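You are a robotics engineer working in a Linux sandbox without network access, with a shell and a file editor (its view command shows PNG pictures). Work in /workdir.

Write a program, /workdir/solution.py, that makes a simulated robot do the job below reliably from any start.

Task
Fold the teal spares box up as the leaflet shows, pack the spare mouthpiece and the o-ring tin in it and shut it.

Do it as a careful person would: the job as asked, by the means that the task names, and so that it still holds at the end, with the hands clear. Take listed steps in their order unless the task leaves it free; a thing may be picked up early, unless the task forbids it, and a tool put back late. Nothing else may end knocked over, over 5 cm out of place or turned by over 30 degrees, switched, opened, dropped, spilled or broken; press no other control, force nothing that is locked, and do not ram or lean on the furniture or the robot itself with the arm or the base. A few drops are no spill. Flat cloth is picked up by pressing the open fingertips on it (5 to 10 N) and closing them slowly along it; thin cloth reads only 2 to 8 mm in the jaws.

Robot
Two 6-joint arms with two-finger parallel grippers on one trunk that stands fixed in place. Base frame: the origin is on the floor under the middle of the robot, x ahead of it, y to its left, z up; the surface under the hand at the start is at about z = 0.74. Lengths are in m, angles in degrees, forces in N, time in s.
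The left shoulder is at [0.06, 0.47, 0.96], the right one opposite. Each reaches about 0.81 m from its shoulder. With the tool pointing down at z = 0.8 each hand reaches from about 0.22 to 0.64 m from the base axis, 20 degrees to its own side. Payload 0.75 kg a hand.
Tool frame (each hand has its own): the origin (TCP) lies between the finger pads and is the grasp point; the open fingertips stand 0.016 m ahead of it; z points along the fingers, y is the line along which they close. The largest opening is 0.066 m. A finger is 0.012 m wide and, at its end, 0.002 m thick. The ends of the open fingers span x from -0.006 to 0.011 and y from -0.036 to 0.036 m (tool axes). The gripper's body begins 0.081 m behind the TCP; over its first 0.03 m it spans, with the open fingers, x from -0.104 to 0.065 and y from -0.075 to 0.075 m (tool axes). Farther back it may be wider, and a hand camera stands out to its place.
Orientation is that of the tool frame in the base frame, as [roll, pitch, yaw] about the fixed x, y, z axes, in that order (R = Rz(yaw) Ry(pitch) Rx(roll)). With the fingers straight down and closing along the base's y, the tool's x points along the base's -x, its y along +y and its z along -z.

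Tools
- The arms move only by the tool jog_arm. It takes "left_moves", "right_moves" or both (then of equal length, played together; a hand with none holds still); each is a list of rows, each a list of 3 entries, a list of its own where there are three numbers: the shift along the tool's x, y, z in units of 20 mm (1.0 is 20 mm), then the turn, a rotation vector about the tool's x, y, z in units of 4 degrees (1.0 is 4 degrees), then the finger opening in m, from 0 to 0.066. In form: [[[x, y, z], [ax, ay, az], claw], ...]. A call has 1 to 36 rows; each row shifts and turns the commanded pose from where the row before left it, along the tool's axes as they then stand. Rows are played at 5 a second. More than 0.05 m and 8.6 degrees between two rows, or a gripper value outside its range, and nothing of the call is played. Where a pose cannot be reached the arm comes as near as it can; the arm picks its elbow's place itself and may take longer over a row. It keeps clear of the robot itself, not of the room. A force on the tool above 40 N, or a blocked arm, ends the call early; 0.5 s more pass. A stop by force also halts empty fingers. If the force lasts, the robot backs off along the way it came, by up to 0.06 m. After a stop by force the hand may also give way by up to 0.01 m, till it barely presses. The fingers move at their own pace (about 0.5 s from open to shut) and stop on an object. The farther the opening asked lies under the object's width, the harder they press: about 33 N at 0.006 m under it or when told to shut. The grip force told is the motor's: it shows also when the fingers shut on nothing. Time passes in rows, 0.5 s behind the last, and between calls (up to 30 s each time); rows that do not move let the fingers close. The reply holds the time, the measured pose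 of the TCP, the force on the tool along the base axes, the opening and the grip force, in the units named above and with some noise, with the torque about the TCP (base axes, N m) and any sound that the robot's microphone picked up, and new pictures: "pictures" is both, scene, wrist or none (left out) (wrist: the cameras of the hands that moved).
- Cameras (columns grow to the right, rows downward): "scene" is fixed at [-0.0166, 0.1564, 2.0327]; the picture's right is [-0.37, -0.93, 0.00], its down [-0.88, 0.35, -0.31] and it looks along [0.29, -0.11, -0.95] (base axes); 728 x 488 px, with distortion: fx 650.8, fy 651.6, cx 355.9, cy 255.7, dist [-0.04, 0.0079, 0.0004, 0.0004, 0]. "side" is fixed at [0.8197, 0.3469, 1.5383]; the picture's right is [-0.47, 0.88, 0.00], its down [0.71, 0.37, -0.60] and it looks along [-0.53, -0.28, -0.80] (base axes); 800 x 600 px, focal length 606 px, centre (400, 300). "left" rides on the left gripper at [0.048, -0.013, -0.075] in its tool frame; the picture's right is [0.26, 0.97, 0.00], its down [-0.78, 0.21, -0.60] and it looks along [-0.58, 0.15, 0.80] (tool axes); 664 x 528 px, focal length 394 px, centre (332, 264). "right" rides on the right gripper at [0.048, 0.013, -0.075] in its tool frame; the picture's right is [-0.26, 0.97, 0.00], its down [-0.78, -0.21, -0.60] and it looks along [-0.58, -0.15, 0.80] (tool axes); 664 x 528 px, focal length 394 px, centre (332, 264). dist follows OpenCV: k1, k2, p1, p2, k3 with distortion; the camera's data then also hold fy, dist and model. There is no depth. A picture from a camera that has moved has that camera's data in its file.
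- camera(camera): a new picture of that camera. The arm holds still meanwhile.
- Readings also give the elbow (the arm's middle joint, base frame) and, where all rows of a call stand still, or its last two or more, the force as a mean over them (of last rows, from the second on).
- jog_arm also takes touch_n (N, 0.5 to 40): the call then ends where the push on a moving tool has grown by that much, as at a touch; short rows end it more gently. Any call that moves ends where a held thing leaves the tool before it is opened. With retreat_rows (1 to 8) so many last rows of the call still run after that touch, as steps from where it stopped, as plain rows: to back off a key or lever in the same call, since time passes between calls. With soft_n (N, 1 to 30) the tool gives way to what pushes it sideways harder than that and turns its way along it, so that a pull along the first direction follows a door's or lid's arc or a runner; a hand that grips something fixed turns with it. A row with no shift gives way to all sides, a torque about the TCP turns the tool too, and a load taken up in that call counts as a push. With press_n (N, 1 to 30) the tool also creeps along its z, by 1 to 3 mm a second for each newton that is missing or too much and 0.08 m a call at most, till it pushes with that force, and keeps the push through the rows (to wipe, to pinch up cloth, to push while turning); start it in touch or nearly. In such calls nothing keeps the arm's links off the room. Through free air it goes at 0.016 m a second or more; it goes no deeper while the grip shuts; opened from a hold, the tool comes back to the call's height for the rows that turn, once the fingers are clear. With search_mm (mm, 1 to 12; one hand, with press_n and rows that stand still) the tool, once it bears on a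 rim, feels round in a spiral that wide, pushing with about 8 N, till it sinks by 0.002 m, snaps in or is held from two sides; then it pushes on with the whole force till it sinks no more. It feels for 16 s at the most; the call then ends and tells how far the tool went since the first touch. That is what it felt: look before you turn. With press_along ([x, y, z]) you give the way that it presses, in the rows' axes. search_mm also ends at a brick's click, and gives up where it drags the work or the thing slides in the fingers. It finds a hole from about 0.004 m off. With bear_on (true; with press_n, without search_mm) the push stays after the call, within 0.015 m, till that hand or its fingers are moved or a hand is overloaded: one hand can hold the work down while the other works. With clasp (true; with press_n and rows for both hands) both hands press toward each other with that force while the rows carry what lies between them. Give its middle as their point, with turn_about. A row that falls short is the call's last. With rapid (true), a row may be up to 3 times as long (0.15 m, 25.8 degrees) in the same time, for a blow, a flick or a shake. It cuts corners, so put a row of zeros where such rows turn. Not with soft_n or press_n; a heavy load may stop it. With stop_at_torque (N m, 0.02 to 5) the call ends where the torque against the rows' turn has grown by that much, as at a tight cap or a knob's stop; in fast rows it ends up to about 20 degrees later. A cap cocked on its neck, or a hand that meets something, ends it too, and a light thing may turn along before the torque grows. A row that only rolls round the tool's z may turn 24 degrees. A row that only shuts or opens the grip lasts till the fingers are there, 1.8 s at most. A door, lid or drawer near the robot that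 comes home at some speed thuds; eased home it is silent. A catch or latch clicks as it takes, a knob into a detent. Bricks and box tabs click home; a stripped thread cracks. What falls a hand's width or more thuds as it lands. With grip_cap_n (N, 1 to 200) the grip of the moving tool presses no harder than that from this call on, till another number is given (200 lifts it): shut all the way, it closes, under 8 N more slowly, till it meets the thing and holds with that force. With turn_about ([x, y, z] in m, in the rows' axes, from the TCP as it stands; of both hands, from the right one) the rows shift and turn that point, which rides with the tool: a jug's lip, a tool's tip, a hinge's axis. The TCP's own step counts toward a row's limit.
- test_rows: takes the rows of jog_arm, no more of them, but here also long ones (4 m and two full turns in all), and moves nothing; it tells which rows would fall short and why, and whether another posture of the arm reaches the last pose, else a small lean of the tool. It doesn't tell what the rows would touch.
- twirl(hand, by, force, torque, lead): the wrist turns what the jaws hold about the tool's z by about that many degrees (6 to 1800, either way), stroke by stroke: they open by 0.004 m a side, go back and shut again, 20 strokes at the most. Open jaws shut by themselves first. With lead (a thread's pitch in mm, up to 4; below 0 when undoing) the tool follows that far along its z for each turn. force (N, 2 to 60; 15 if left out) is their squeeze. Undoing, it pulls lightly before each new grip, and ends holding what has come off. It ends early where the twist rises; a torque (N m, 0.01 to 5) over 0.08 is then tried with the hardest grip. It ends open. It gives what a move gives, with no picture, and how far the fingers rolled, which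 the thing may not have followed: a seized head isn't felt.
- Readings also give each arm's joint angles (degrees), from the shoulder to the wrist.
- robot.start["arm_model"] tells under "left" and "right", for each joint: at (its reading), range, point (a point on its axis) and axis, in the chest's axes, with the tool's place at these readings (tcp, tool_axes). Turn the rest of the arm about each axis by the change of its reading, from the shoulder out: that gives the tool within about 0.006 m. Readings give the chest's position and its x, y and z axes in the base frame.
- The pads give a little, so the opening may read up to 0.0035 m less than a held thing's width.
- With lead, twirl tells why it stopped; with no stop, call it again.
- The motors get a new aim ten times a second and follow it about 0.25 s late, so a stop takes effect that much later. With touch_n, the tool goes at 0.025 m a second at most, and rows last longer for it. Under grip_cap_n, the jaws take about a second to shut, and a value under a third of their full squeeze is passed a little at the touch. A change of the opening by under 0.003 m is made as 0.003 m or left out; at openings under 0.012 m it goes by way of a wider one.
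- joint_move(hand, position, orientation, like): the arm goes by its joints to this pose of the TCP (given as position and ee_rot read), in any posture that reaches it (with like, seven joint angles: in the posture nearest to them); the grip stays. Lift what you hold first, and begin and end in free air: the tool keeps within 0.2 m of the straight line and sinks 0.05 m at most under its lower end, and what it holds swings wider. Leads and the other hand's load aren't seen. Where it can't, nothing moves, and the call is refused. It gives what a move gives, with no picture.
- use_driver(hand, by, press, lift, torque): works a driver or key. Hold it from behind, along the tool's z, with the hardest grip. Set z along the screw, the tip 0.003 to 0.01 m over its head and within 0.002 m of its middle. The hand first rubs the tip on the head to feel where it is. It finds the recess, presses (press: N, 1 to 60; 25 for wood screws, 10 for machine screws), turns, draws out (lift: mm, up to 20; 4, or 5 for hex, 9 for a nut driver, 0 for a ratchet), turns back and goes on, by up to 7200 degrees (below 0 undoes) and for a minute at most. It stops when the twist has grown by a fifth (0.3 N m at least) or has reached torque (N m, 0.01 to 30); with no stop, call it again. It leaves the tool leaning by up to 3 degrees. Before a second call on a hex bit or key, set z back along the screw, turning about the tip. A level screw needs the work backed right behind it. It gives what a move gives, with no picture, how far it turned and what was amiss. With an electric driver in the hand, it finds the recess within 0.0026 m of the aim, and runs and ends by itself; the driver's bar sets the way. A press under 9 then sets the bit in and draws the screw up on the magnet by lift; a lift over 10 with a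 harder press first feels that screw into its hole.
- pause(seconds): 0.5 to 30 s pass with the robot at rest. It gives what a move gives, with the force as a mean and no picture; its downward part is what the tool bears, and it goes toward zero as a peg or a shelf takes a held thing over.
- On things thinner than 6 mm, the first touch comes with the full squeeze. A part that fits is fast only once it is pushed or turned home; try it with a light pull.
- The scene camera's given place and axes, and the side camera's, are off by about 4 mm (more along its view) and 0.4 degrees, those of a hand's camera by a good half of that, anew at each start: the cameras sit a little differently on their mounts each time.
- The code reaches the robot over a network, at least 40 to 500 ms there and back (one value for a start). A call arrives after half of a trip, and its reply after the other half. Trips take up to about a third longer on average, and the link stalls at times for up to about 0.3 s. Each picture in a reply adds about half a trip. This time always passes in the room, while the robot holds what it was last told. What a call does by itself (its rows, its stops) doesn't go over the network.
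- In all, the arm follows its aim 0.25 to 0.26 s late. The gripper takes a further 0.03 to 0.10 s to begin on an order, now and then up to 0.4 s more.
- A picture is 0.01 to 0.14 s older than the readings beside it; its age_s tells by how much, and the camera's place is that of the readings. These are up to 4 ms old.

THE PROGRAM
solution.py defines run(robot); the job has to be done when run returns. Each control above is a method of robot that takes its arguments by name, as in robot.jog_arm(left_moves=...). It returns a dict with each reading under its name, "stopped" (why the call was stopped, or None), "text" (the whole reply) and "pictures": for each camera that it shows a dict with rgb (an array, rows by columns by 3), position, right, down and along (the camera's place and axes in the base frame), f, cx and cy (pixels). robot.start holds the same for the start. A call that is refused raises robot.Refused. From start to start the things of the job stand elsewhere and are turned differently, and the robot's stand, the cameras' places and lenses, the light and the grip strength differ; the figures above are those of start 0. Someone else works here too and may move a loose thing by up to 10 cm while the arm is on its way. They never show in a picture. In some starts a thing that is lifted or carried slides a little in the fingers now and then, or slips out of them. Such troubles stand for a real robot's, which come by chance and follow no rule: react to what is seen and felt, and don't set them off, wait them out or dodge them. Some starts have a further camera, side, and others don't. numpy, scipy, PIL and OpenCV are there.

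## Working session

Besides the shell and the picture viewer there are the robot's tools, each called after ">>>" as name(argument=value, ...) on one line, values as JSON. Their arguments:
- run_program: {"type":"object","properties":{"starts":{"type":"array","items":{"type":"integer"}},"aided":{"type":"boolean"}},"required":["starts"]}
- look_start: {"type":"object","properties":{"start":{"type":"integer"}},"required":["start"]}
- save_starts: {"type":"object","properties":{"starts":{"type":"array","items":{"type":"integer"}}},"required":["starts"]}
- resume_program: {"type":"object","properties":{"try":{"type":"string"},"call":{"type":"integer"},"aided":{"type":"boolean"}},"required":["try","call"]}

Start 0 reads:
time_s: 0.0
left_position: [0.3861, 0.1577, 0.9807]
left_ee_rot: [179.2, -1.0, 179.8]
left_wrist_force: [-0.1, -0.3, -0.4]
left_torque: [-0.04, 0.0, 0.02]
left_opening: 0.0659
left_grasp_force: 0.0
left_joint angles: [43.7, 20.1, 0.0, 77.8, 0.1, 83.4, 43.4]
left_elbow: [0.1749, 0.3599, 1.2211]
right_position: [0.3674, -0.1979, 1.0088]
right_ee_rot: [-179.2, -0.8, -179.7]
right_wrist_force: [-0.1, 0.1, -0.3]
right_torque: [0.0, 0.02, -0.01]
right_opening: 0.0659
right_grasp_force: 0.0
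right_joint angles: [41.5, 11.1, 0.0, 85.5, 0.0, 84.5, 41.2]
right_elbow: [0.1471, -0.393, 1.2429]
chest position: [0.0001, -0.0002, 0.9599]
chest axes: [[1.0, 0.0, 0.0], [0.0, 1.0, 0.0], [0.0, 0.0, 1.0]]
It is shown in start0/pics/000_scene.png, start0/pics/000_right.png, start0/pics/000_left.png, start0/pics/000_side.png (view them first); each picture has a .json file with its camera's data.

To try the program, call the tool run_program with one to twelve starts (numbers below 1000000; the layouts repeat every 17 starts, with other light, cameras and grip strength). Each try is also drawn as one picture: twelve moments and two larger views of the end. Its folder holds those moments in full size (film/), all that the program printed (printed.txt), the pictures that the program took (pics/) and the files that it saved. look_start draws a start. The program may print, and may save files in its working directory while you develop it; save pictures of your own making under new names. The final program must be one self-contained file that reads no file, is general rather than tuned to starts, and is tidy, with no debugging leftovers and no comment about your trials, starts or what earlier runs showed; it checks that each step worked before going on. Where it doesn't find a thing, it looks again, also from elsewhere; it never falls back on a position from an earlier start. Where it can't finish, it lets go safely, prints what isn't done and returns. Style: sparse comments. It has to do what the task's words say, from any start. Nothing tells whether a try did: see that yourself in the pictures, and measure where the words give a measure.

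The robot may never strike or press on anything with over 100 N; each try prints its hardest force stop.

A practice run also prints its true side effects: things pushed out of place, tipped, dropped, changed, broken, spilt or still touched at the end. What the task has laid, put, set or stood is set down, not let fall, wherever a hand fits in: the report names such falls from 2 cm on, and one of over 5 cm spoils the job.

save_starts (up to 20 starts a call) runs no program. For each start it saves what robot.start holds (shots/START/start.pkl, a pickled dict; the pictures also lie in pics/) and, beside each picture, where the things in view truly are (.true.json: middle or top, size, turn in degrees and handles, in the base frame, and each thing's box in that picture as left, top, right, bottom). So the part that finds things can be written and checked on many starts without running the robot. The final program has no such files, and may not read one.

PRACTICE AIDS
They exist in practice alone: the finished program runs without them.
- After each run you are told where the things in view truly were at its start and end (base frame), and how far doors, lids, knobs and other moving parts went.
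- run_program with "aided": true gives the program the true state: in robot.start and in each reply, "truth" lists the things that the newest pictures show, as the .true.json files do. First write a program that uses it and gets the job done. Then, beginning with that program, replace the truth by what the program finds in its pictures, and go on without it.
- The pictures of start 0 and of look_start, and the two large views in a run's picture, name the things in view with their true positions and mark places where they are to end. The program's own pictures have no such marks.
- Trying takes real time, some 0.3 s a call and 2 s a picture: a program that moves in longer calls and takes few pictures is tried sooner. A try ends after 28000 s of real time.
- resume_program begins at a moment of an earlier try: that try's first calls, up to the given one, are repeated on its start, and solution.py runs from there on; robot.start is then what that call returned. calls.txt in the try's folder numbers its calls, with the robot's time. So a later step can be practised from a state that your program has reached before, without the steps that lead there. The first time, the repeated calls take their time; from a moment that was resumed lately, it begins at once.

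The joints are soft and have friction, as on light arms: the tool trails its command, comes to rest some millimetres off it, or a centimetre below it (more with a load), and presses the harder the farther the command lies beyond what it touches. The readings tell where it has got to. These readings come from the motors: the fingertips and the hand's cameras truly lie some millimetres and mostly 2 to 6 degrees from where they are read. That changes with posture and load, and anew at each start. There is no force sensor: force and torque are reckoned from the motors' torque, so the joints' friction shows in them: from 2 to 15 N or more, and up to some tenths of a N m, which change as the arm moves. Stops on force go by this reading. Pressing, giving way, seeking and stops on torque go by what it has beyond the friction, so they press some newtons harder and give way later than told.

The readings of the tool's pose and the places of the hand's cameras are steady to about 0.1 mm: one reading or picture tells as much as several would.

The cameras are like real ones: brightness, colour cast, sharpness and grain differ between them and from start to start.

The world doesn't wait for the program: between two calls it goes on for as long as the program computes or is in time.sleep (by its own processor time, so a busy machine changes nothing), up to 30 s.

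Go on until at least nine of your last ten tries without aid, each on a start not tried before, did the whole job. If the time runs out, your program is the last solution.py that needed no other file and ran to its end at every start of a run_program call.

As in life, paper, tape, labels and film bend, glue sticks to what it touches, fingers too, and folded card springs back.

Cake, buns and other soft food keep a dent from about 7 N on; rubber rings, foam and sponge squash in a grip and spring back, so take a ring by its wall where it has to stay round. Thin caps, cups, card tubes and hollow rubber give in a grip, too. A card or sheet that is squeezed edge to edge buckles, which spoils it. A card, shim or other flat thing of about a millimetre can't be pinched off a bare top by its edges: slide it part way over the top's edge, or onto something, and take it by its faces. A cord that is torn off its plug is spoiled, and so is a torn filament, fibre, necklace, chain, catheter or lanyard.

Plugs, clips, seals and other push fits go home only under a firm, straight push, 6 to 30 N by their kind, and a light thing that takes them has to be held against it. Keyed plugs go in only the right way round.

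```bash
cd /workdir; ls -laR . | head -50; for f in start0/pics/*.json; do echo $f; cat $f; echo; done; nproc; free -g; python3 -V
```

```text
.:
total 16
drwxr-xr-x  4 agent agent 4096 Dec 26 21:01 .
drwxr-xr-x 22 root  root  4096 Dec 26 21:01 ..
drwxr-xr-x  2 agent agent 4096 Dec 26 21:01 pics
drwxr-xr-x  3 agent agent 4096 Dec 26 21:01 start0

./pics:
total 8
drwxr-xr-x 2 agent agent 4096 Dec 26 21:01 .
drwxr-xr-x 4 agent agent 4096 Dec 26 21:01 ..

./start0:
total 12
drwxr-xr-x 3 agent agent 4096 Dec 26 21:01 .
drwxr-xr-x 4 agent agent 4096 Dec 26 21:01 ..
drwxr-xr-x 2 agent agent 4096 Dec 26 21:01 pics

./start0/pics:
total 2052
drwxr-xr-x 2 agent agent   4096 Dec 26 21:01 .
drwxr-xr-x 3 agent agent   4096 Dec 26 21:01 ..
-rw-r--r-- 1 agent agent    198 Jan  1  1970 000_left.json
-rw-r--r-- 1 agent agent 542722 Jan  1  1970 000_left.png
-rw-r--r-- 1 agent agent    200 Jan  1  1970 000_right.json
-rw-r--r-- 1 agent agent 434763 Jan  1  1970 000_right.png
-rw-r--r-- 1 agent agent    275 Jan  1  1970 000_scene.json
-rw-r--r-- 1 agent agent 449060 Jan  1  1970 000_scene.png
-rw-r--r-- 1 agent agent    196 Jan  1  1970 000_side.json
-rw-r--r-- 1 agent agent 642037 Jan  1  1970 000_side.png
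start0/pics/000_left.json
{"position": [0.3405, 0.1442, 1.0557], "right": [-0.2511, 0.9677, 0.0193], "down": [0.7872, 0.1925, 0.5859], "along": [0.5633, 0.1623, -0.8102], "f": 394.2, "cx": 332.0, "cy": 264.0, "age_s": 0.037}
start0/pics/000_right.json
{"position": [0.321, -0.1851, 1.0848], "right": [0.2522, 0.9676, -0.0157], "down": [0.7855, -0.1952, 0.5873], "along": [0.5652, -0.1604, -0.8092], "f": 394.2, "cx": 332.0, "cy": 264.0, "age_s": 0.043}
start0/pics/000_scene.json
{"position": [-0.0166, 0.1564, 2.0327], "right": [-0.3695, -0.9292, 0.0], "down": [-0.8839, 0.3515, -0.3085], "along": [0.2867, -0.114, -0.9512], "f": 650.8, "cx": 355.9, "cy": 255.7, "fy": 651.6, "dist": [-0.04, 0.0079, 0.0004, 0.0004, 0], "model": "radial", "age_s": 0.083}
start0/pics/000_side.json
{"position": [0.8197, 0.3469, 1.5383], "right": [-0.4693, 0.883, 0.0], "down": [0.7051, 0.3747, -0.602], "along": [-0.5316, -0.2825, -0.7985], "f": 606.5, "cx": 400.0, "cy": 300.0, "age_s": 0.066}
2
               total        used        free      shared  buff/cache   available
Mem:               3           0           3           0           0           3
Swap:              0           0           0
Python 3.13.15
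```

View /workdir/start0/pics/000_scene.png

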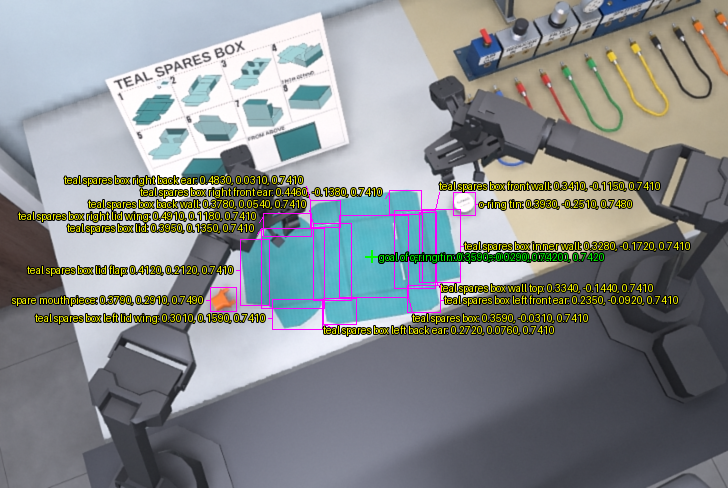

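View /workdir/start0/pics/000_right.png

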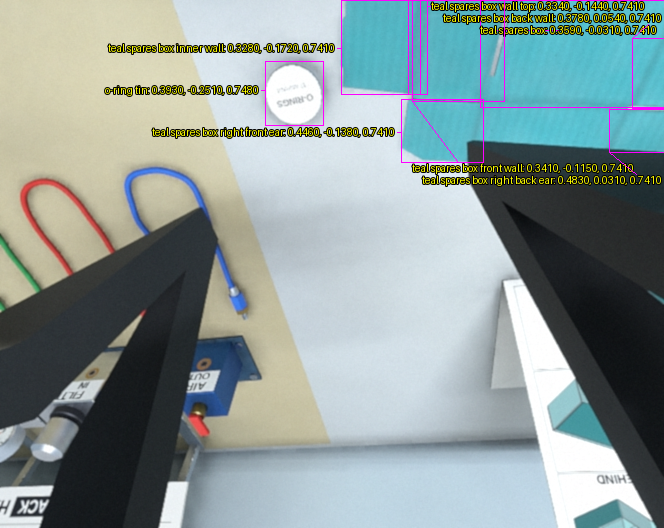

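View /workdir/start0/pics/000_left.png

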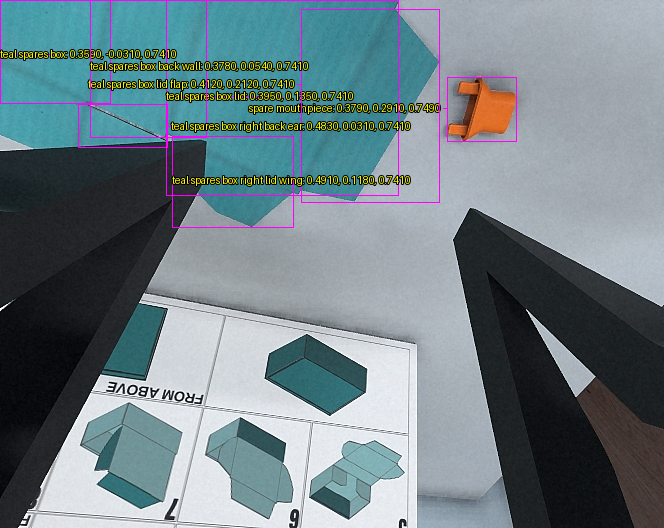

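View /workdir/start0/pics/000_side.png

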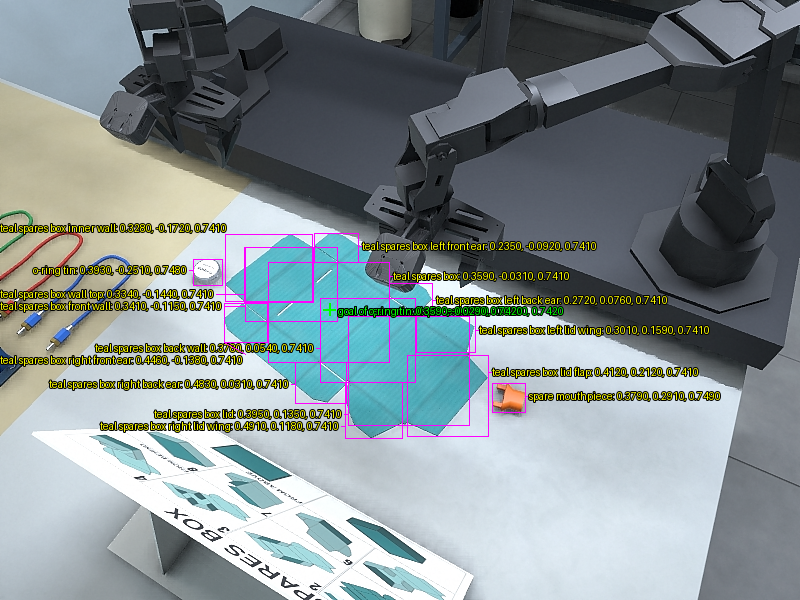

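>>> save_starts(starts=[0,1,2,3,4,5,6,7,8,9,10,11,12,13,14,15,16])

```text
shots/0: start.pkl, pics/000_scene.true.json, pics/000_right.true.json, pics/000_left.true.json, pics/000_side.true.json
shots/1: start.pkl, pics/000_scene.true.json, pics/000_right.true.json, pics/000_left.true.json, pics/000_side.true.json
shots/2: start.pkl, pics/000_scene.true.json, pics/000_right.true.json, pics/000_left.true.json, pics/000_side.true.json
shots/3: start.pkl, pics/000_scene.true.json, pics/000_right.true.json, pics/000_left.true.json, pics/000_side.true.json
shots/4: start.pkl, pics/000_scene.true.json, pics/000_right.true.json, pics/000_left.true.json, pics/000_side.true.json
shots/5: start.pkl, pics/000_scene.true.json, pics/000_right.true.json, pics/000_left.true.json, pics/000_side.true.json
shots/6: start.pkl, pics/000_scene.true.json, pics/000_right.true.json, pics/000_left.true.json, pics/000_side.true.json
shots/7: start.pkl, pics/000_scene.true.json, pics/000_right.true.json, pics/000_left.true.json, pics/000_side.true.json
shots/8: start.pkl, pics/000_scene.true.json, pics/000_right.true.json, pics/000_left.true.json, pics/000_side.true.json
shots/9: start.pkl, pics/000_scene.true.json, pics/000_right.true.json, pics/000_left.true.json, pics/000_side.true.json
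shots/10: start.pkl, pics/000_scene.true.json, pics/000_right.true.json, pics/000_left.true.json, pics/000_side.true.json
shots/11: start.pkl, pics/000_scene.true.json, pics/000_right.true.json, pics/000_left.true.json, pics/000_side.true.json
shots/12: start.pkl, pics/000_scene.true.json, pics/000_right.true.json, pics/000_left.true.json, pics/000_side.true.json
shots/13: start.pkl, pics/000_scene.true.json, pics/000_right.true.json, pics/000_left.true.json, pics/000_side.true.json
shots/14: start.pkl, pics/000_scene.true.json, pics/000_right.true.json, pics/000_left.true.json, pics/000_side.true.json
shots/15: start.pkl, pics/000_scene.true.json, pics/000_right.true.json, pics/000_left.true.json, pics/000_side.true.json
shots/16: start.pkl, pics/000_scene.true.json, pics/000_right.true.json, pics/000_left.true.json, pics/000_side.true.json
```

```bash
cd /workdir; ls -R shots/0; python3 -c "
import json,pickle
d=json.load(open('shots/0/pics/000_scene.true.json'))
for t in (d if isinstance(d,list) else d.items()): print(t)
s=pickle.load(open('shots/0/start.pkl','rb'))
for k,v in s.items():
    if k!='pictures': print(k,':',v)
for k,v in s['pictures'].items(): print(k,{a:(b.shape if a=='rgb' else b) for a,b in v.items()})
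"; pip list 2>/dev/null
```

```text
shots/0:
pics
start.pkl

shots/0/pics:
000_left.json
000_left.png
000_left.true.json
000_right.json
000_right.png
000_right.true.json
000_scene.json
000_scene.png
000_scene.true.json
000_side.json
000_side.png
000_side.true.json
('time_s', 0.0)
('things', [{'name': 'teal spares box', 'centre': [0.359, -0.031, 0.741], 'size': [0.162, 0.119, 0.002], 'yaw': -12.0, 'tilt': 0, 'foot_top_z': [0.74, 0.742], 'box': [339, 215, 408, 297]}, {'name': 'spare mouthpiece', 'centre': [0.379, 0.291, 0.749], 'size': [0.044, 0.042, 0.018], 'yaw': 10.0, 'tilt': 0, 'foot_top_z': [0.74, 0.758], 'box': [210, 287, 236, 311]}, {'name': 'teal spares box inside', 'top': [0.359, -0.029, 0.742], 'size': [0.136, 0.086], 'yaw': -12.0}, {'name': 'o-ring tin', 'centre': [0.393, -0.251, 0.748], 'size': [0.045, 0.045, 0.017], 'yaw': -88.0, 'tilt': 0, 'foot_top_z': [0.74, 0.757], 'box': [453, 192, 475, 215]}, {'name': 'teal spares box lid', 'centre': [0.395, 0.135, 0.741], 'moves': 'turns', 'axis': [0.98, -0.21, 0.0], 'pivot': [0.383, 0.08, 0.741], 'now': -0.0, 'shut_open': [90.0, 0.0], 'box': [261, 228, 324, 308]}, {'name': 'teal spares box lid flap', 'centre': [0.412, 0.212, 0.741], 'handles': [[0.416, 0.228, 0.741]], 'moves': 'turns', 'axis': [0.98, -0.21, 0.0], 'pivot': [0.407, 0.19, 0.741], 'now': -0.0, 'shut_open': [90.0, 0.0], 'box': [240, 239, 269, 305]}, {'name': 'teal spares box left lid wing', 'centre': [0.301, 0.159, 0.741], 'handles': [[0.285, 0.177, 0.741]], 'moves': 'turns', 'axis': [0.21, 0.98, 0.0], 'pivot': [0.32, 0.152, 0.741], 'now': 0.0, 'shut_open': [90.0, 0.0], 'box': [272, 299, 322, 329]}, {'name': 'teal spares box back wall', 'centre': [0.378, 0.054, 0.741], 'moves': 'turns', 'axis': [0.98, -0.21, 0.0], 'pivot': [0.372, 0.028, 0.741], 'now': -0.0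, 'shut_open': [90.0, 0.0], 'box': [313, 223, 351, 300]}, {'name': 'teal spares box right lid wing', 'centre': [0.491, 0.118, 0.741], 'handles': [[0.513, 0.127, 0.741]], 'moves': 'turns', 'axis': [-0.21, -0.98, 0.0], 'pivot': [0.471, 0.119, 0.741], 'now': 0.0, 'shut_open': [90.0, 0.0], 'box': [263, 213, 311, 236]}, {'name': 'teal spares box inner wall', 'centre': [0.328, -0.172, 0.741], 'handles': [[0.324, -0.191, 0.741]], 'moves': 'turns', 'axis': [-0.98, 0.21, 0.0], 'pivot': [0.334, -0.146, 0.741], 'now': -0.0, 'shut_open': [90.0, 0.0], 'box': [422, 209, 460, 282]}, {'name': 'teal spares box wall top', 'centre': [0.334, -0.144, 0.741], 'moves': 'turns', 'axis': [-0.98, 0.21, 0.0], 'pivot': [0.335, -0.141, 0.741], 'now': -0.0, 'shut_open': [90.0, 0.0], 'box': [419, 212, 436, 282]}, {'name': 'teal spares box left back ear', 'centre': [0.272, 0.076, 0.741], 'handles': [[0.288, 0.096, 0.741]], 'moves': 'turns', 'axis': [0.98, -0.21, 0.0], 'pivot': [0.265, 0.048, 0.741], 'now': 0.0, 'shut_open': [90.0, 0.0], 'box': [323, 298, 356, 324]}, {'name': 'teal spares box front wall', 'centre': [0.341, -0.115, 0.741], 'moves': 'turns', 'axis': [-0.98, 0.21, 0.0], 'pivot': [0.346, -0.089, 0.741], 'now': -0.0, 'shut_open': [90.0, 0.0], 'box': [394, 210, 435, 288]}, {'name': 'teal spares box right front ear', 'centre': [0.446, -0.138, 0.741], 'handles': [[0.437, -0.159, 0.741]], 'moves': 'turns', 'axis': [-0.98, 0.21, 0.0], 'pivot': [0.453, -0.109, 0.741], 'now': -0.0, 'shut_open': [90.0, 0.0], 'box': [389, 190, 421, 214]}, {'name': 'teal spares box right back ear', 'centre': [0.483, 0.031, 0.741], 'handles': [[0.483, 0.053, 0.741]], 'moves': 'turns', 'axis': [0.98, -0.21, 0.0], 'pivot': [0.477, 0.002, 0.741], 'now': 0.0, 'shut_open': [90.0, 0.0], 'box': [310, 200, 340, 227]}, {'name':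 'teal spares box left front ear', 'centre': [0.235, -0.092, 0.741], 'handles': [[0.241, -0.117, 0.741]], 'moves': 'turns', 'axis': [-0.98, 0.21, 0.0], 'pivot': [0.241, -0.063, 0.741], 'now': -0.0, 'shut_open': [90.0, 0.0], 'box': [407, 285, 440, 312]}])
stopped : None
text : time_s: 0.0
left_position: [0.3861, 0.1577, 0.9807]
left_ee_rot: [179.2, -1.0, 179.8]
left_wrist_force: [-0.1, -0.3, -0.4]
left_torque: [-0.04, 0.0, 0.02]
left_opening: 0.0659
left_grasp_force: 0.0
left_joint angles: [43.7, 20.1, 0.0, 77.8, 0.1, 83.4, 43.4]
left_elbow: [0.1749, 0.3599, 1.2211]
right_position: [0.3674, -0.1979, 1.0088]
right_ee_rot: [-179.2, -0.8, -179.7]
right_wrist_force: [-0.1, 0.1, -0.3]
right_torque: [0.0, 0.02, -0.01]
right_opening: 0.0659
right_grasp_force: 0.0
right_joint angles: [41.5, 11.1, 0.0, 85.5, 0.0, 84.5, 41.2]
right_elbow: [0.1471, -0.393, 1.2429]
chest position: [0.0001, -0.0002, 0.9599]
chest axes: [[1.0, 0.0, 0.0], [0.0, 1.0, 0.0], [0.0, 0.0, 1.0]]
time_s : 0.0
left_position : [0.3861, 0.1577, 0.9807]
left_ee_rot : [179.2, -1.0, 179.8]
left_wrist_force : [-0.1, -0.3, -0.4]
left_torque : [-0.04, 0.0, 0.02]
left_opening : 0.0659
left_grasp_force : 0.0
left_joint angles : [43.7, 20.1, 0.0, 77.8, 0.1, 83.4, 43.4]
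left_elbow : [0.1749, 0.3599, 1.2211]
right_position : [0.3674, -0.1979, 1.0088]
right_ee_rot : [-179.2, -0.8, -179.7]
right_wrist_force : [-0.1, 0.1, -0.3]
right_torque : [0.0, 0.02, -0.01]
right_opening : 0.0659
right_grasp_force : 0.0
right_joint angles : [41.5, 11.1, 0.0, 85.5, 0.0, 84.5, 41.2]
right_elbow : [0.1471, -0.393, 1.2429]
chest position : [0.0001, -0.0002, 0.9599]
chest axes : [[1.0, 0.0, 0.0], [0.0, 1.0, 0.0], [0.0, 0.0, 1.0]]
arm_model : {'left': {'at': [43.71, 20.07, 0.0, 77.82, 0.1, 83.41, 43.43], 'range': [[-175.0, 175.0], [-104.0, 70.0], [0.0, 0.0], [2.0, 178.0], [-175.0, 175.0], [-105.0, 126.0], [-175.0, 175.0]], 'point': [[0.06, 0.47, -0.048], [0.06, 0.47, 0.0], [0.06, 0.47, 0.0], [0.1748, 0.3602, 0.2614], [0.318, 0.2233, 0.2339], [0.3896, 0.1549, 0.2202], [0.3878, 0.1564, 0.1155]], 'axis': [[0.0, 0.0, -1.0], [0.691, 0.7229, 0.0], [0.0, 0.0, 0.0], [0.691, 0.7229, 0.0], [-0.716, 0.6845, 0.1372], [0.6908, 0.723, -0.0018], [0.0176, -0.0144, 0.9997]], 'slides': [False, False, False, False, False, False, False], 'tcp': [0.3862, 0.1577, 0.0205], 'tool_axes': [[-0.9999, 0.0038, 0.0168], [0.004, 0.9999, 0.0143], [-0.0168, 0.0144, -0.9998]]}, 'right': {'at': [41.52, 11.13, 0.0, 85.48, 0.01, 84.55, 41.21], 'range': [[-175.0, 175.0], [-104.0, 70.0], [0.0, 0.0], [2.0, 178.0], [-175.0, 175.0], [-105.0, 126.0], [-175.0, 175.0]], 'point': [[0.06, -0.47, -0.0481], [0.06, -0.47, 0.0], [0.06, -0.47, 0.0], [0.1471, -0.3929, 0.2829], [0.2959, -0.2611, 0.2598], [0.3702, -0.1953, 0.2483], [0.3686, -0.1967, 0.1436]], 'axis': [[0.0, 0.0, 1.0], [-0.6629, 0.7487, 0.0], [0.0, 0.0, 0.0], [-0.6629, 0.7487, 0.0], [0.7437, 0.6585, -0.1151], [-0.6629, 0.7487, 0.0002], [-0.0153, -0.0133, -0.9998]], 'slides': [False, False, False, False, False, False, False], 'tcp': [0.3673, -0.1979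, 0.0486], 'tool_axes': [[-0.9999, -0.0046, 0.0145], [-0.0048, 0.9999, -0.0132], [-0.0145, -0.0133, -0.9998]]}}
scene {'position': array([-0.0166,  0.1564,  2.0327]), 'right': array([-0.3695, -0.9292,  0.    ]), 'down': array([-0.8839,  0.3515, -0.3085]), 'along': array([ 0.2867, -0.114 , -0.9512]), 'f': 650.8, 'cx': 355.9, 'cy': 255.7, 'fy': 651.6, 'dist': array([-0.04  ,  0.0079,  0.0004,  0.0004,  0.    ]), 'model': 'radial', 'age_s': 0.083, 'rgb': (488, 728, 3)}
right {'position': array([ 0.321 , -0.1851,  1.0848]), 'right': array([ 0.2522,  0.9676, -0.0157]), 'down': array([ 0.7855, -0.1952,  0.5873]), 'along': array([ 0.5652, -0.1604, -0.8092]), 'f': 394.2, 'cx': 332.0, 'cy': 264.0, 'age_s': 0.043, 'rgb': (528, 664, 3)}
left {'position': array([0.3405, 0.1442, 1.0557]), 'right': array([-0.2511,  0.9677,  0.0193]), 'down': array([0.7872, 0.1925, 0.5859]), 'along': array([ 0.5633,  0.1623, -0.8102]), 'f': 394.2, 'cx': 332.0, 'cy': 264.0, 'age_s': 0.037, 'rgb': (528, 664, 3)}
side {'position': array([0.8197, 0.3469, 1.5383]), 'right': array([-0.4693,  0.883 ,  0.    ]), 'down': array([ 0.7051,  0.3747, -0.602 ]), 'along': array([-0.5316, -0.2825, -0.7985]), 'f': 606.5, 'cx': 400.0, 'cy': 300.0, 'age_s': 0.066, 'rgb': (600, 800, 3)}
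```

```bash
cd /workdir; mkdir -p tmp; cat > tmp/mont.py <<'E'
import pickle,json,numpy as np,cv2
ims=[]
for s in range(17):
    d=pickle.load(open(f'shots/{s}/start.pkl','rb'))
    im=d['pictures']['scene']['rgb'][:,:,::-1].copy()
    cv2.putText(im,str(s),(10,40),0,1.2,(0,0,255),3)
    ims.append(im)
    t=json.load(open(f'shots/{s}/pics/000_scene.true.json'))['things']
    T={x['name']:x for x in t}
    b=T['teal spares box']
    print(s,b['centre'],b['size'],b['yaw'],'| M',*[T['spare mouthpiece'][k] for k in('centre','size','yaw','tilt')] if 'spare mouthpiece' in T else '', '| T',*[T['o-ring tin'][k] for k in('centre','size')] if 'o-ring tin' in T else '', [n for n in T if not n.startswith('teal') and n not in('spare mouthpiece','o-ring tin')], im.shape, list(d['pictures']))
H=max(i.shape[0] for i in ims);W=max(i.shape[1] for i in ims)
ims=[cv2.copyMakeBorder(i,0,H-i.shape[0],0,W-i.shape[1],0) for i in ims]
ims.append(np.zeros_like(ims[0]))
for k in range(3):
    cv2.imwrite(f'tmp/m{k}.png',np.vstack([np.hstack(ims[6*k+2*r:6*k+2*r+2]) for r in range(3)]))
E
python3 tmp/mont.py; python3 -m pip list 2>/dev/null | head -40; python3 -c "import mujoco" ; python3 -c "import matplotlib"; which gcc g++ cc
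```

```text
0 [0.359, -0.031, 0.741] [0.162, 0.119, 0.002] -12.0 | M [0.379, 0.291, 0.749] [0.044, 0.042, 0.018] 10.0 0 | T [0.393, -0.251, 0.748] [0.045, 0.045, 0.017] [] (488, 728, 3) ['scene', 'right', 'left', 'side']
1 [0.298, 0.014, 0.741] [0.162, 0.119, 0.002] 23.0 | M [0.315, 0.303, 0.749] [0.044, 0.042, 0.018] 6.0 0 | T [0.345, -0.227, 0.748] [0.045, 0.045, 0.017] [] (488, 728, 3) ['scene', 'right', 'left', 'side']
2 [0.277, 0.1, 0.741] [0.162, 0.119, 0.002] -23.0 | M [0.32, 0.405, 0.749] [0.044, 0.042, 0.018] 0.0 0 | T [0.325, -0.131, 0.748] [0.045, 0.045, 0.017] [] (488, 728, 3) ['scene', 'right', 'left', 'side']
3 [0.377, -0.002, 0.741] [0.162, 0.119, 0.002] 25.0 | M [0.377, 0.295, 0.749] [0.044, 0.042, 0.018] -4.0 0 | T [0.372, -0.233, 0.748] [0.045, 0.045, 0.017] [] (488, 728, 3) ['scene', 'right', 'left', 'side']
4 [0.404, 0.055, 0.741] [0.162, 0.119, 0.002] -15.0 | M [0.45, 0.399, 0.749] [0.044, 0.042, 0.018] -6.0 0 | T [0.459, -0.164, 0.748] [0.045, 0.045, 0.017] [] (488, 728, 3) ['scene', 'right', 'left', 'side']
5 [0.323, 0.05, 0.741] [0.162, 0.119, 0.002] 28.0 | M [0.398, 0.337, 0.749] [0.044, 0.042, 0.018] -25.0 0 | T [0.378, -0.184, 0.748] [0.045, 0.045, 0.017] [] (488, 728, 3) ['scene', 'right', 'left', 'side']
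6 [0.371, -0.112, 0.741] [0.162, 0.119, 0.002] 0.0 | M [0.346, 0.234, 0.749] [0.044, 0.042, 0.018] -3.0 0 | T [0.37, -0.315, 0.748] [0.045, 0.045, 0.017] [] (488, 728, 3) ['scene', 'right', 'left', 'side']
7 [0.384, 0.059, 0.741] [0.162, 0.119, 0.002] -34.0 | M [0.39, 0.362, 0.749] [0.044, 0.042, 0.018] -5.0 0 | T [0.389, -0.169, 0.748] [0.045, 0.045, 0.017] [] (488, 728, 3) ['scene', 'right', 'left', 'side']
8 [0.478, -0.002, 0.741] [0.162, 0.119, 0.002] -10.0 | M [0.455, 0.326, 0.749] [0.044, 0.042, 0.018] 5.0 0 | T [0.46, -0.217, 0.748] [0.045, 0.045, 0.017] [] (488, 728, 3) ['scene', 'right', 'left', 'side']
9 [0.304, 0.042, 0.741] [0.162, 0.119, 0.002] 7.0 | M [0.32, 0.355, 0.749] [0.044, 0.042, 0.018] 0.0 0 | T [0.341, -0.186, 0.748] [0.045, 0.045, 0.017] ['spares box leaflet'] (488, 728, 3) ['scene', 'right', 'left', 'side']
10 [0.425, -0.092, 0.741] [0.162, 0.119, 0.002] -12.0 | M [0.459, 0.229, 0.749] [0.044, 0.042, 0.018] -25.0 0 | T [0.49, -0.318, 0.748] [0.045, 0.045, 0.017] [] (488, 728, 3) ['scene', 'right', 'left', 'side']
11 [0.389, -0.123, 0.741] [0.162, 0.119, 0.002] -1.0 | M [0.337, 0.202, 0.749] [0.044, 0.042, 0.018] -10.0 0 | T [0.366, -0.351, 0.748] [0.045, 0.045, 0.017] ['blue hose'] (488, 728, 3) ['scene', 'right', 'left', 'side']
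12 [0.297, -0.043, 0.741] [0.162, 0.119, 0.002] 15.0 | M [0.33, 0.246, 0.749] [0.044, 0.042, 0.018] 24.0 0 | T [0.354, -0.313, 0.748] [0.045, 0.045, 0.017] ['spares box leaflet'] (488, 728, 3) ['scene', 'right', 'left', 'side']
13 [0.41, -0.109, 0.741] [0.162, 0.119, 0.002] 21.0 | M [0.427, 0.206, 0.749] [0.044, 0.042, 0.018] 29.0 0 | T [0.426, -0.336, 0.748] [0.045, 0.045, 0.017] ['blue hose'] (488, 728, 3) ['scene', 'right', 'left', 'side']
14 [0.396, -0.089, 0.741] [0.162, 0.119, 0.002] 9.0 | M [0.394, 0.242, 0.749] [0.044, 0.042, 0.018] 2.0 0 | T [0.451, -0.318, 0.748] [0.045, 0.045, 0.017] [] (488, 728, 3) ['scene', 'right', 'left', 'side']
15 [0.435, -0.048, 0.741] [0.162, 0.119, 0.002] 20.0 | M [0.43, 0.289, 0.749] [0.044, 0.042, 0.018] -27.0 0 | T [0.47, -0.265, 0.748] [0.045, 0.045, 0.017] [] (488, 728, 3) ['scene', 'right', 'left', 'side']
16 [0.336, -0.025, 0.741] [0.162, 0.119, 0.002] -3.0 | M [0.355, 0.3, 0.749] [0.044, 0.042, 0.018] 17.0 0 | T [0.282, -0.252, 0.748] [0.045, 0.045, 0.017] ['spares box leaflet'] (488, 728, 3) ['scene', 'right', 'left', 'side']Traceback (most recent call last):
  File "<string>", line 1, in <module>
    import matplotlib
ModuleNotFoundError: No module named 'matplotlib'
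which: no gcc in (/usr/local/sbin:/usr/local/bin:/usr/sbin:/usr/bin:/sbin:/bin)
which: no g++ in (/usr/local/sbin:/usr/local/bin:/usr/sbin:/usr/bin:/sbin:/bin)
which: no cc in (/usr/local/sbin:/usr/local/bin:/usr/sbin:/usr/bin:/sbin:/bin)
```

```bash
cd /workdir; python3 -c "
import importlib.metadata as m
print(sorted((d.metadata['Name'],d.version) for d in m.distributions()))"
```

```text
[('PyOpenGL', '3.1.10'), ('absl-py', '2.2.2'), ('etils', '1.12.0'), ('fsspec', '2024.12.0'), ('glfw', '2.10.0'), ('importlib_resources', '6.4.4'), ('mujoco', '3.10.0'), ('numpy', '2.3.5'), ('opencv-python-headless', '4.12.0.88'), ('pillow', '12.3.0'), ('scipy', '1.16.1'), ('typing_extensions', '4.15.0'), ('zipp', '3.21.0')]
```

View /workdir/tmp/m0.png

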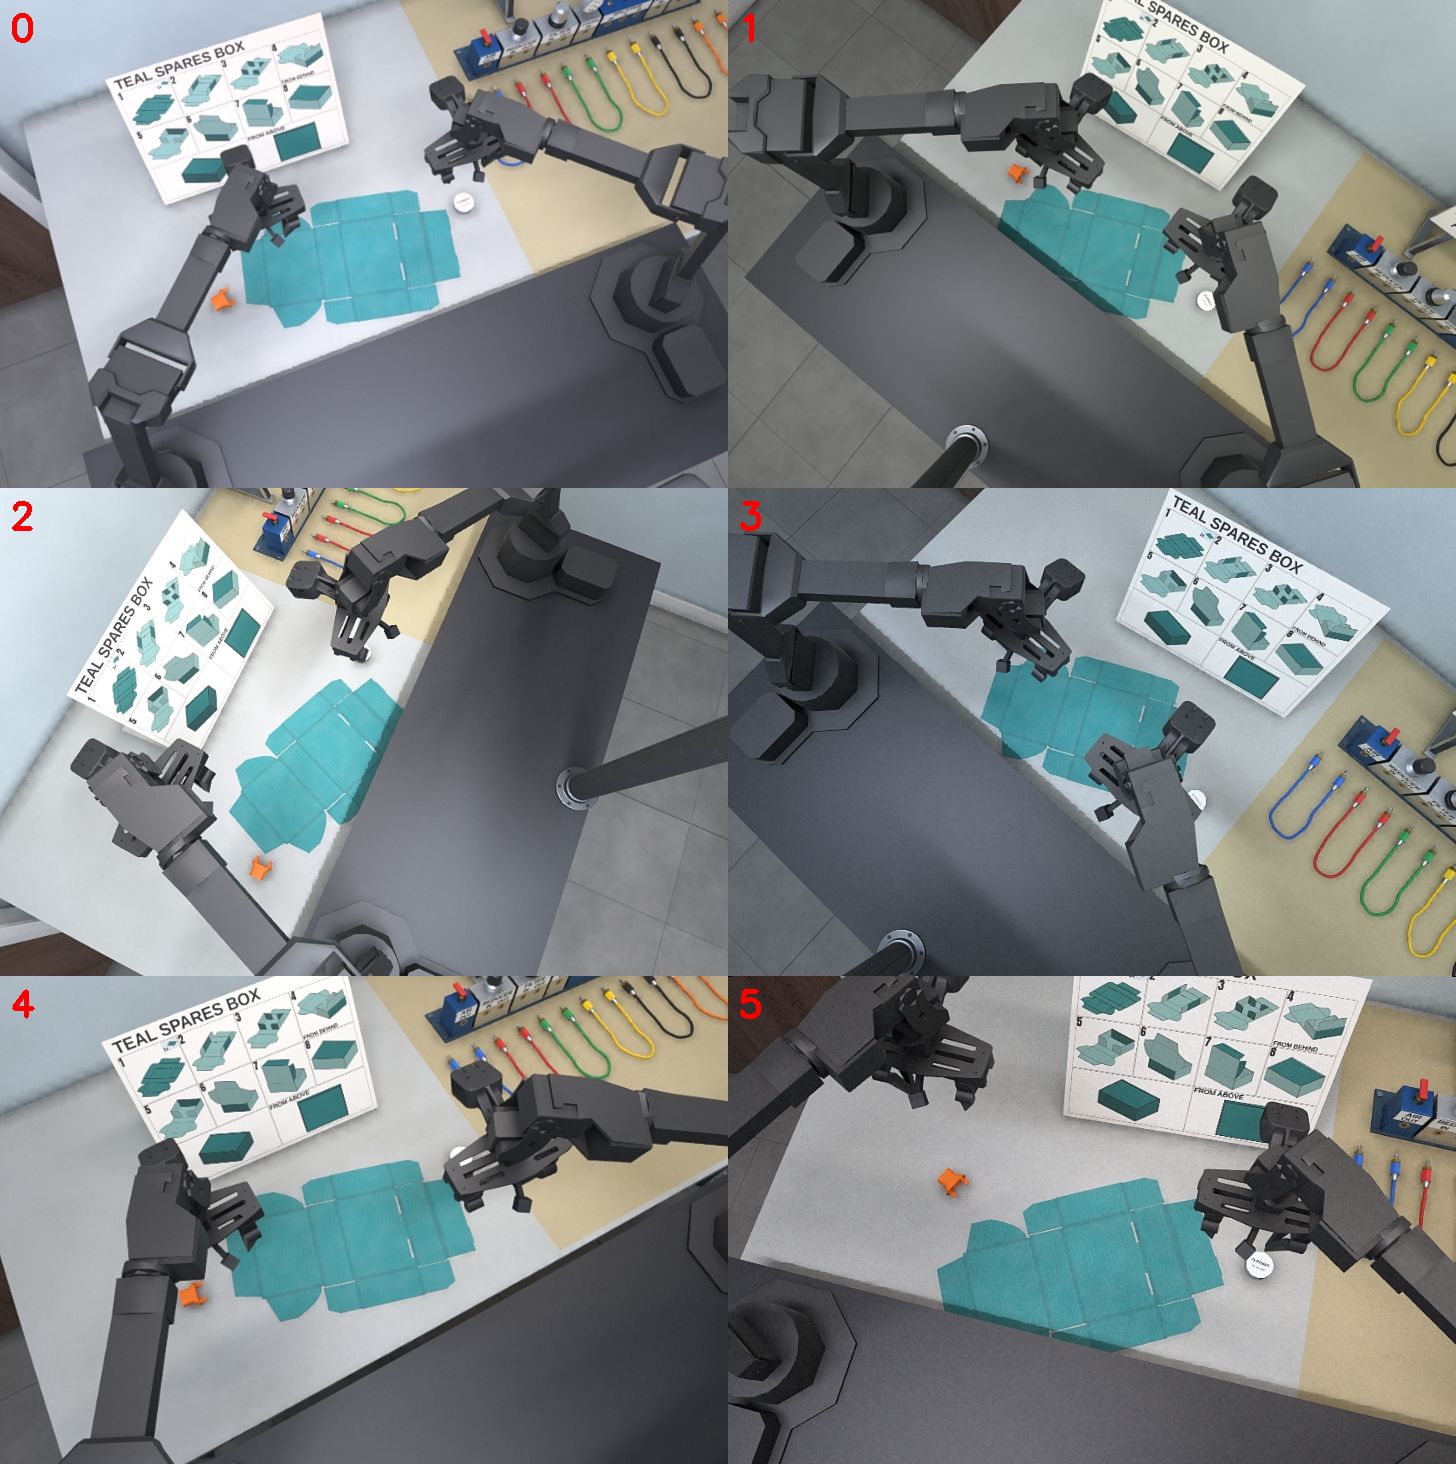

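View /workdir/tmp/m1.png

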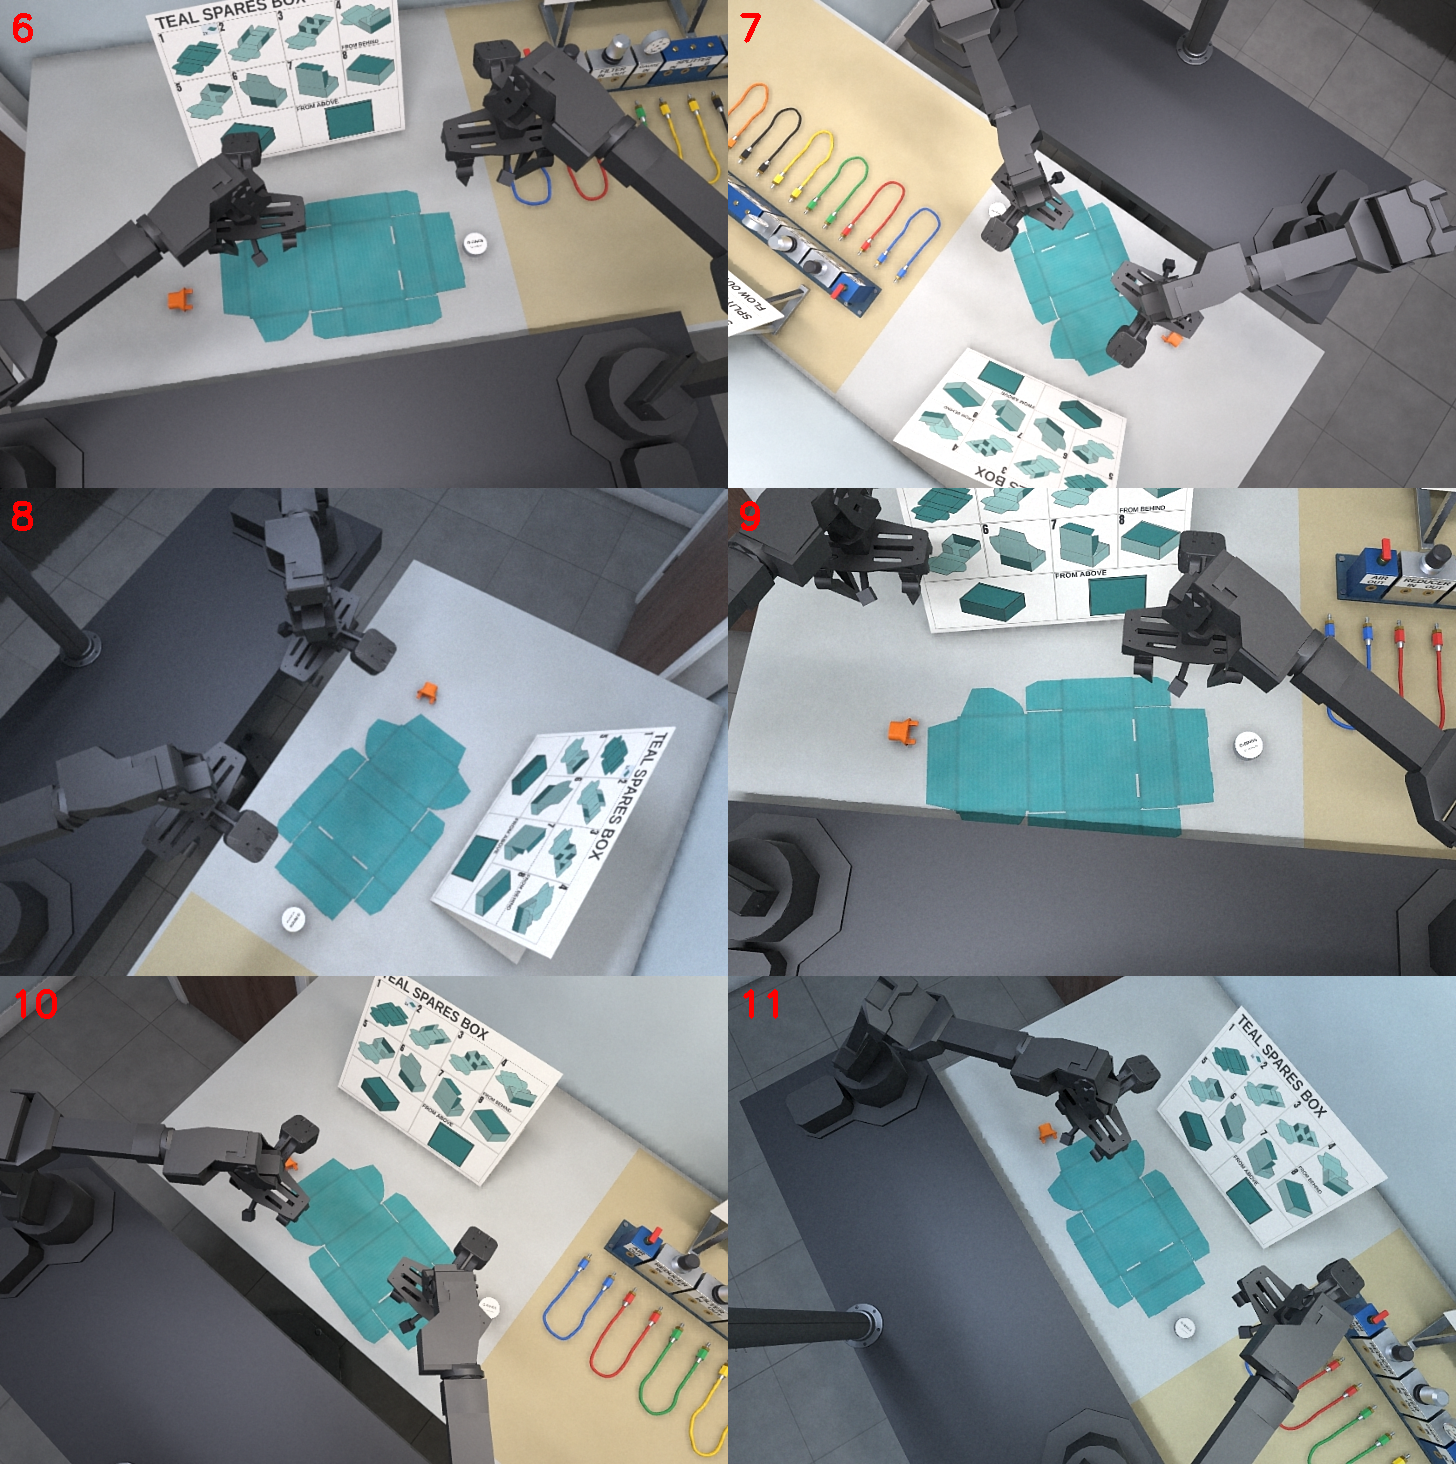

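View /workdir/tmp/m2.png

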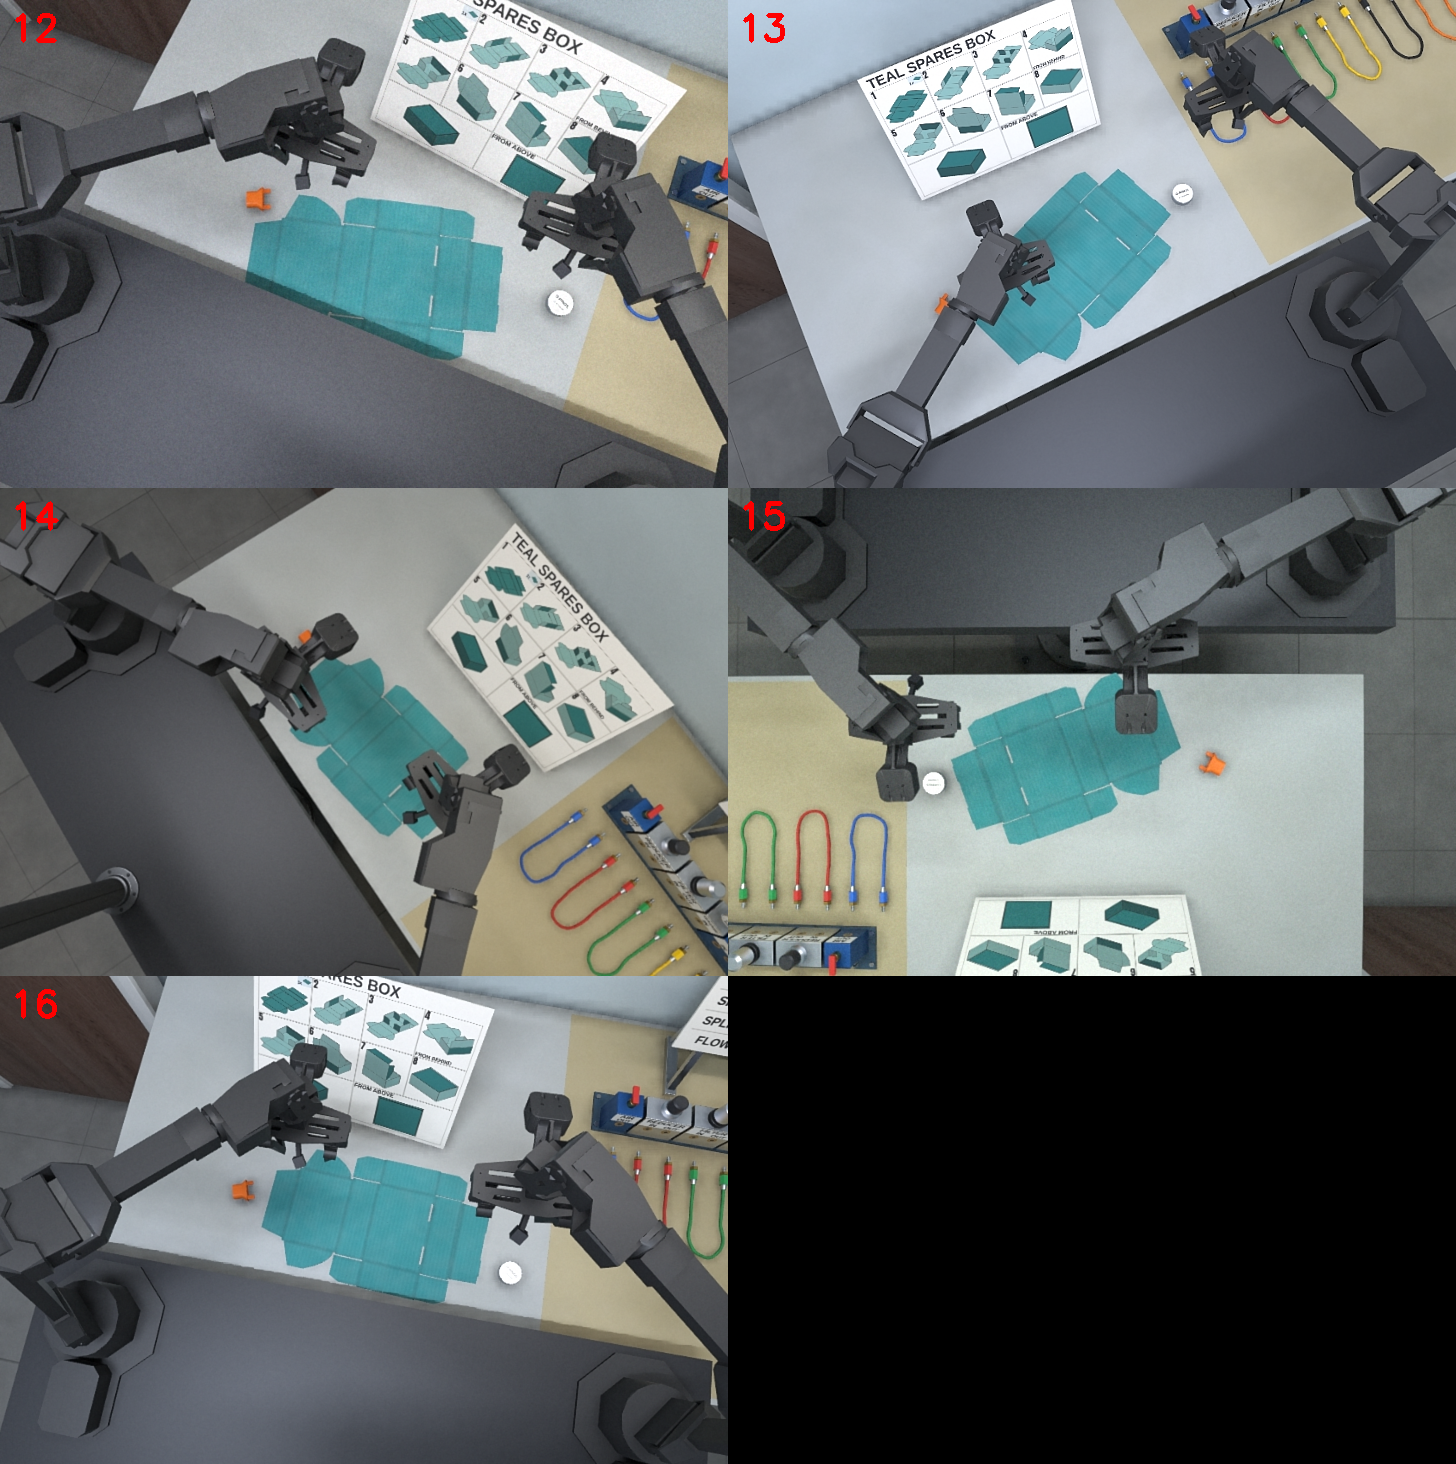

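```bash
cd /workdir; cat > solution.py <<'E'
import numpy as np
from scipy.spatial.transform import Rotation as Rot

def pose(r,h):
    return np.array(r[h+'_position']), Rot.from_euler('xyz',r[h+'_ee_rot'],degrees=True).as_matrix()

def rows_to(p,R,p2,R2,g,step=0.03,ang=6):
    rv=Rot.from_matrix(R.T@R2).as_rotvec()
    n=int(max(1,np.ceil(np.linalg.norm(p2-p)/step),np.ceil(np.degrees(np.linalg.norm(rv))/ang)))
    out=[];Rc=R
    for i in range(n):
        out.append([list(Rc.T@(p2-p)/n/0.02),list(np.degrees(rv)/n/4),g])
        Rc=Rc@Rot.from_rotvec(rv/n).as_matrix()
    return out

def look(h,cam,target,up):
    s=1 if h=='left' else -1
    c=np.array([0.048,-0.013*s,-0.075]); right=np.array([0.26*s,0.97,0]); along=np.array([-0.58,0.15*s,0.80])
    along/=np.linalg.norm(along); right-=along*(right@along); right/=np.linalg.norm(right); down=np.cross(along,right)
    a=np.array(target,float)-cam; a/=np.linalg.norm(a)
    d=np.array(up,float); d-=a*(d@a); d/=np.linalg.norm(d)
    R=np.c_[np.cross(d,a),d,a]@np.c_[right,down,along].T
    return np.array(cam)-R@c,R

def run(robot):
    r=robot.start
    cmd={h:pose(r,h) for h in('left','right')}
    def go(h,p,R,g=0.066,pic='wrist'):
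        rows=rows_to(*cmd[h],np.array(p),R,g)
        for i in range(0,len(rows),36):
            r=robot.jog_arm(**{h+'_moves':rows[i:i+36]})
        cmd[h]=(np.array(p),R)
        pm,Rm=pose(r,h)
        print(h,np.round(p,4),'err',np.round(pm-p,4),np.round(Rot.from_matrix(Rm@R.T).as_rotvec(degrees=True),2),r['stopped'],r[h+'_wrist_force'],r[h+'_joint angles'])
        robot.camera(camera=h)
        return r
    D=np.diag([-1.,1,-1])
    go('right',[0.3,-0.35,1.0],D)
    r=go('left',*look('left',np.array([0.40,0.12,1.08]),[0.66,0.1,0.9],[0,0,1]))
    print(r['text'])
    go('left',*look('left',np.array([0.47,0.17,1.08]),[0.66,0.17,0.92],[0,0,1]))
    go('left',*look('left',np.array([0.47,0.0,1.08]),[0.66,0.0,0.92],[0,0,1]))
    for y in (-0.15,-0.03,0.06,0.16):
        go('left',*look('left',np.array([0.33,y,0.98]),[0.40,y,0.74],[1,0,0]))
    go('left',[0.3,0.35,1.0],D)
    robot.camera(camera='scene');robot.camera(camera='side')
E
```

```text
(no output)
```

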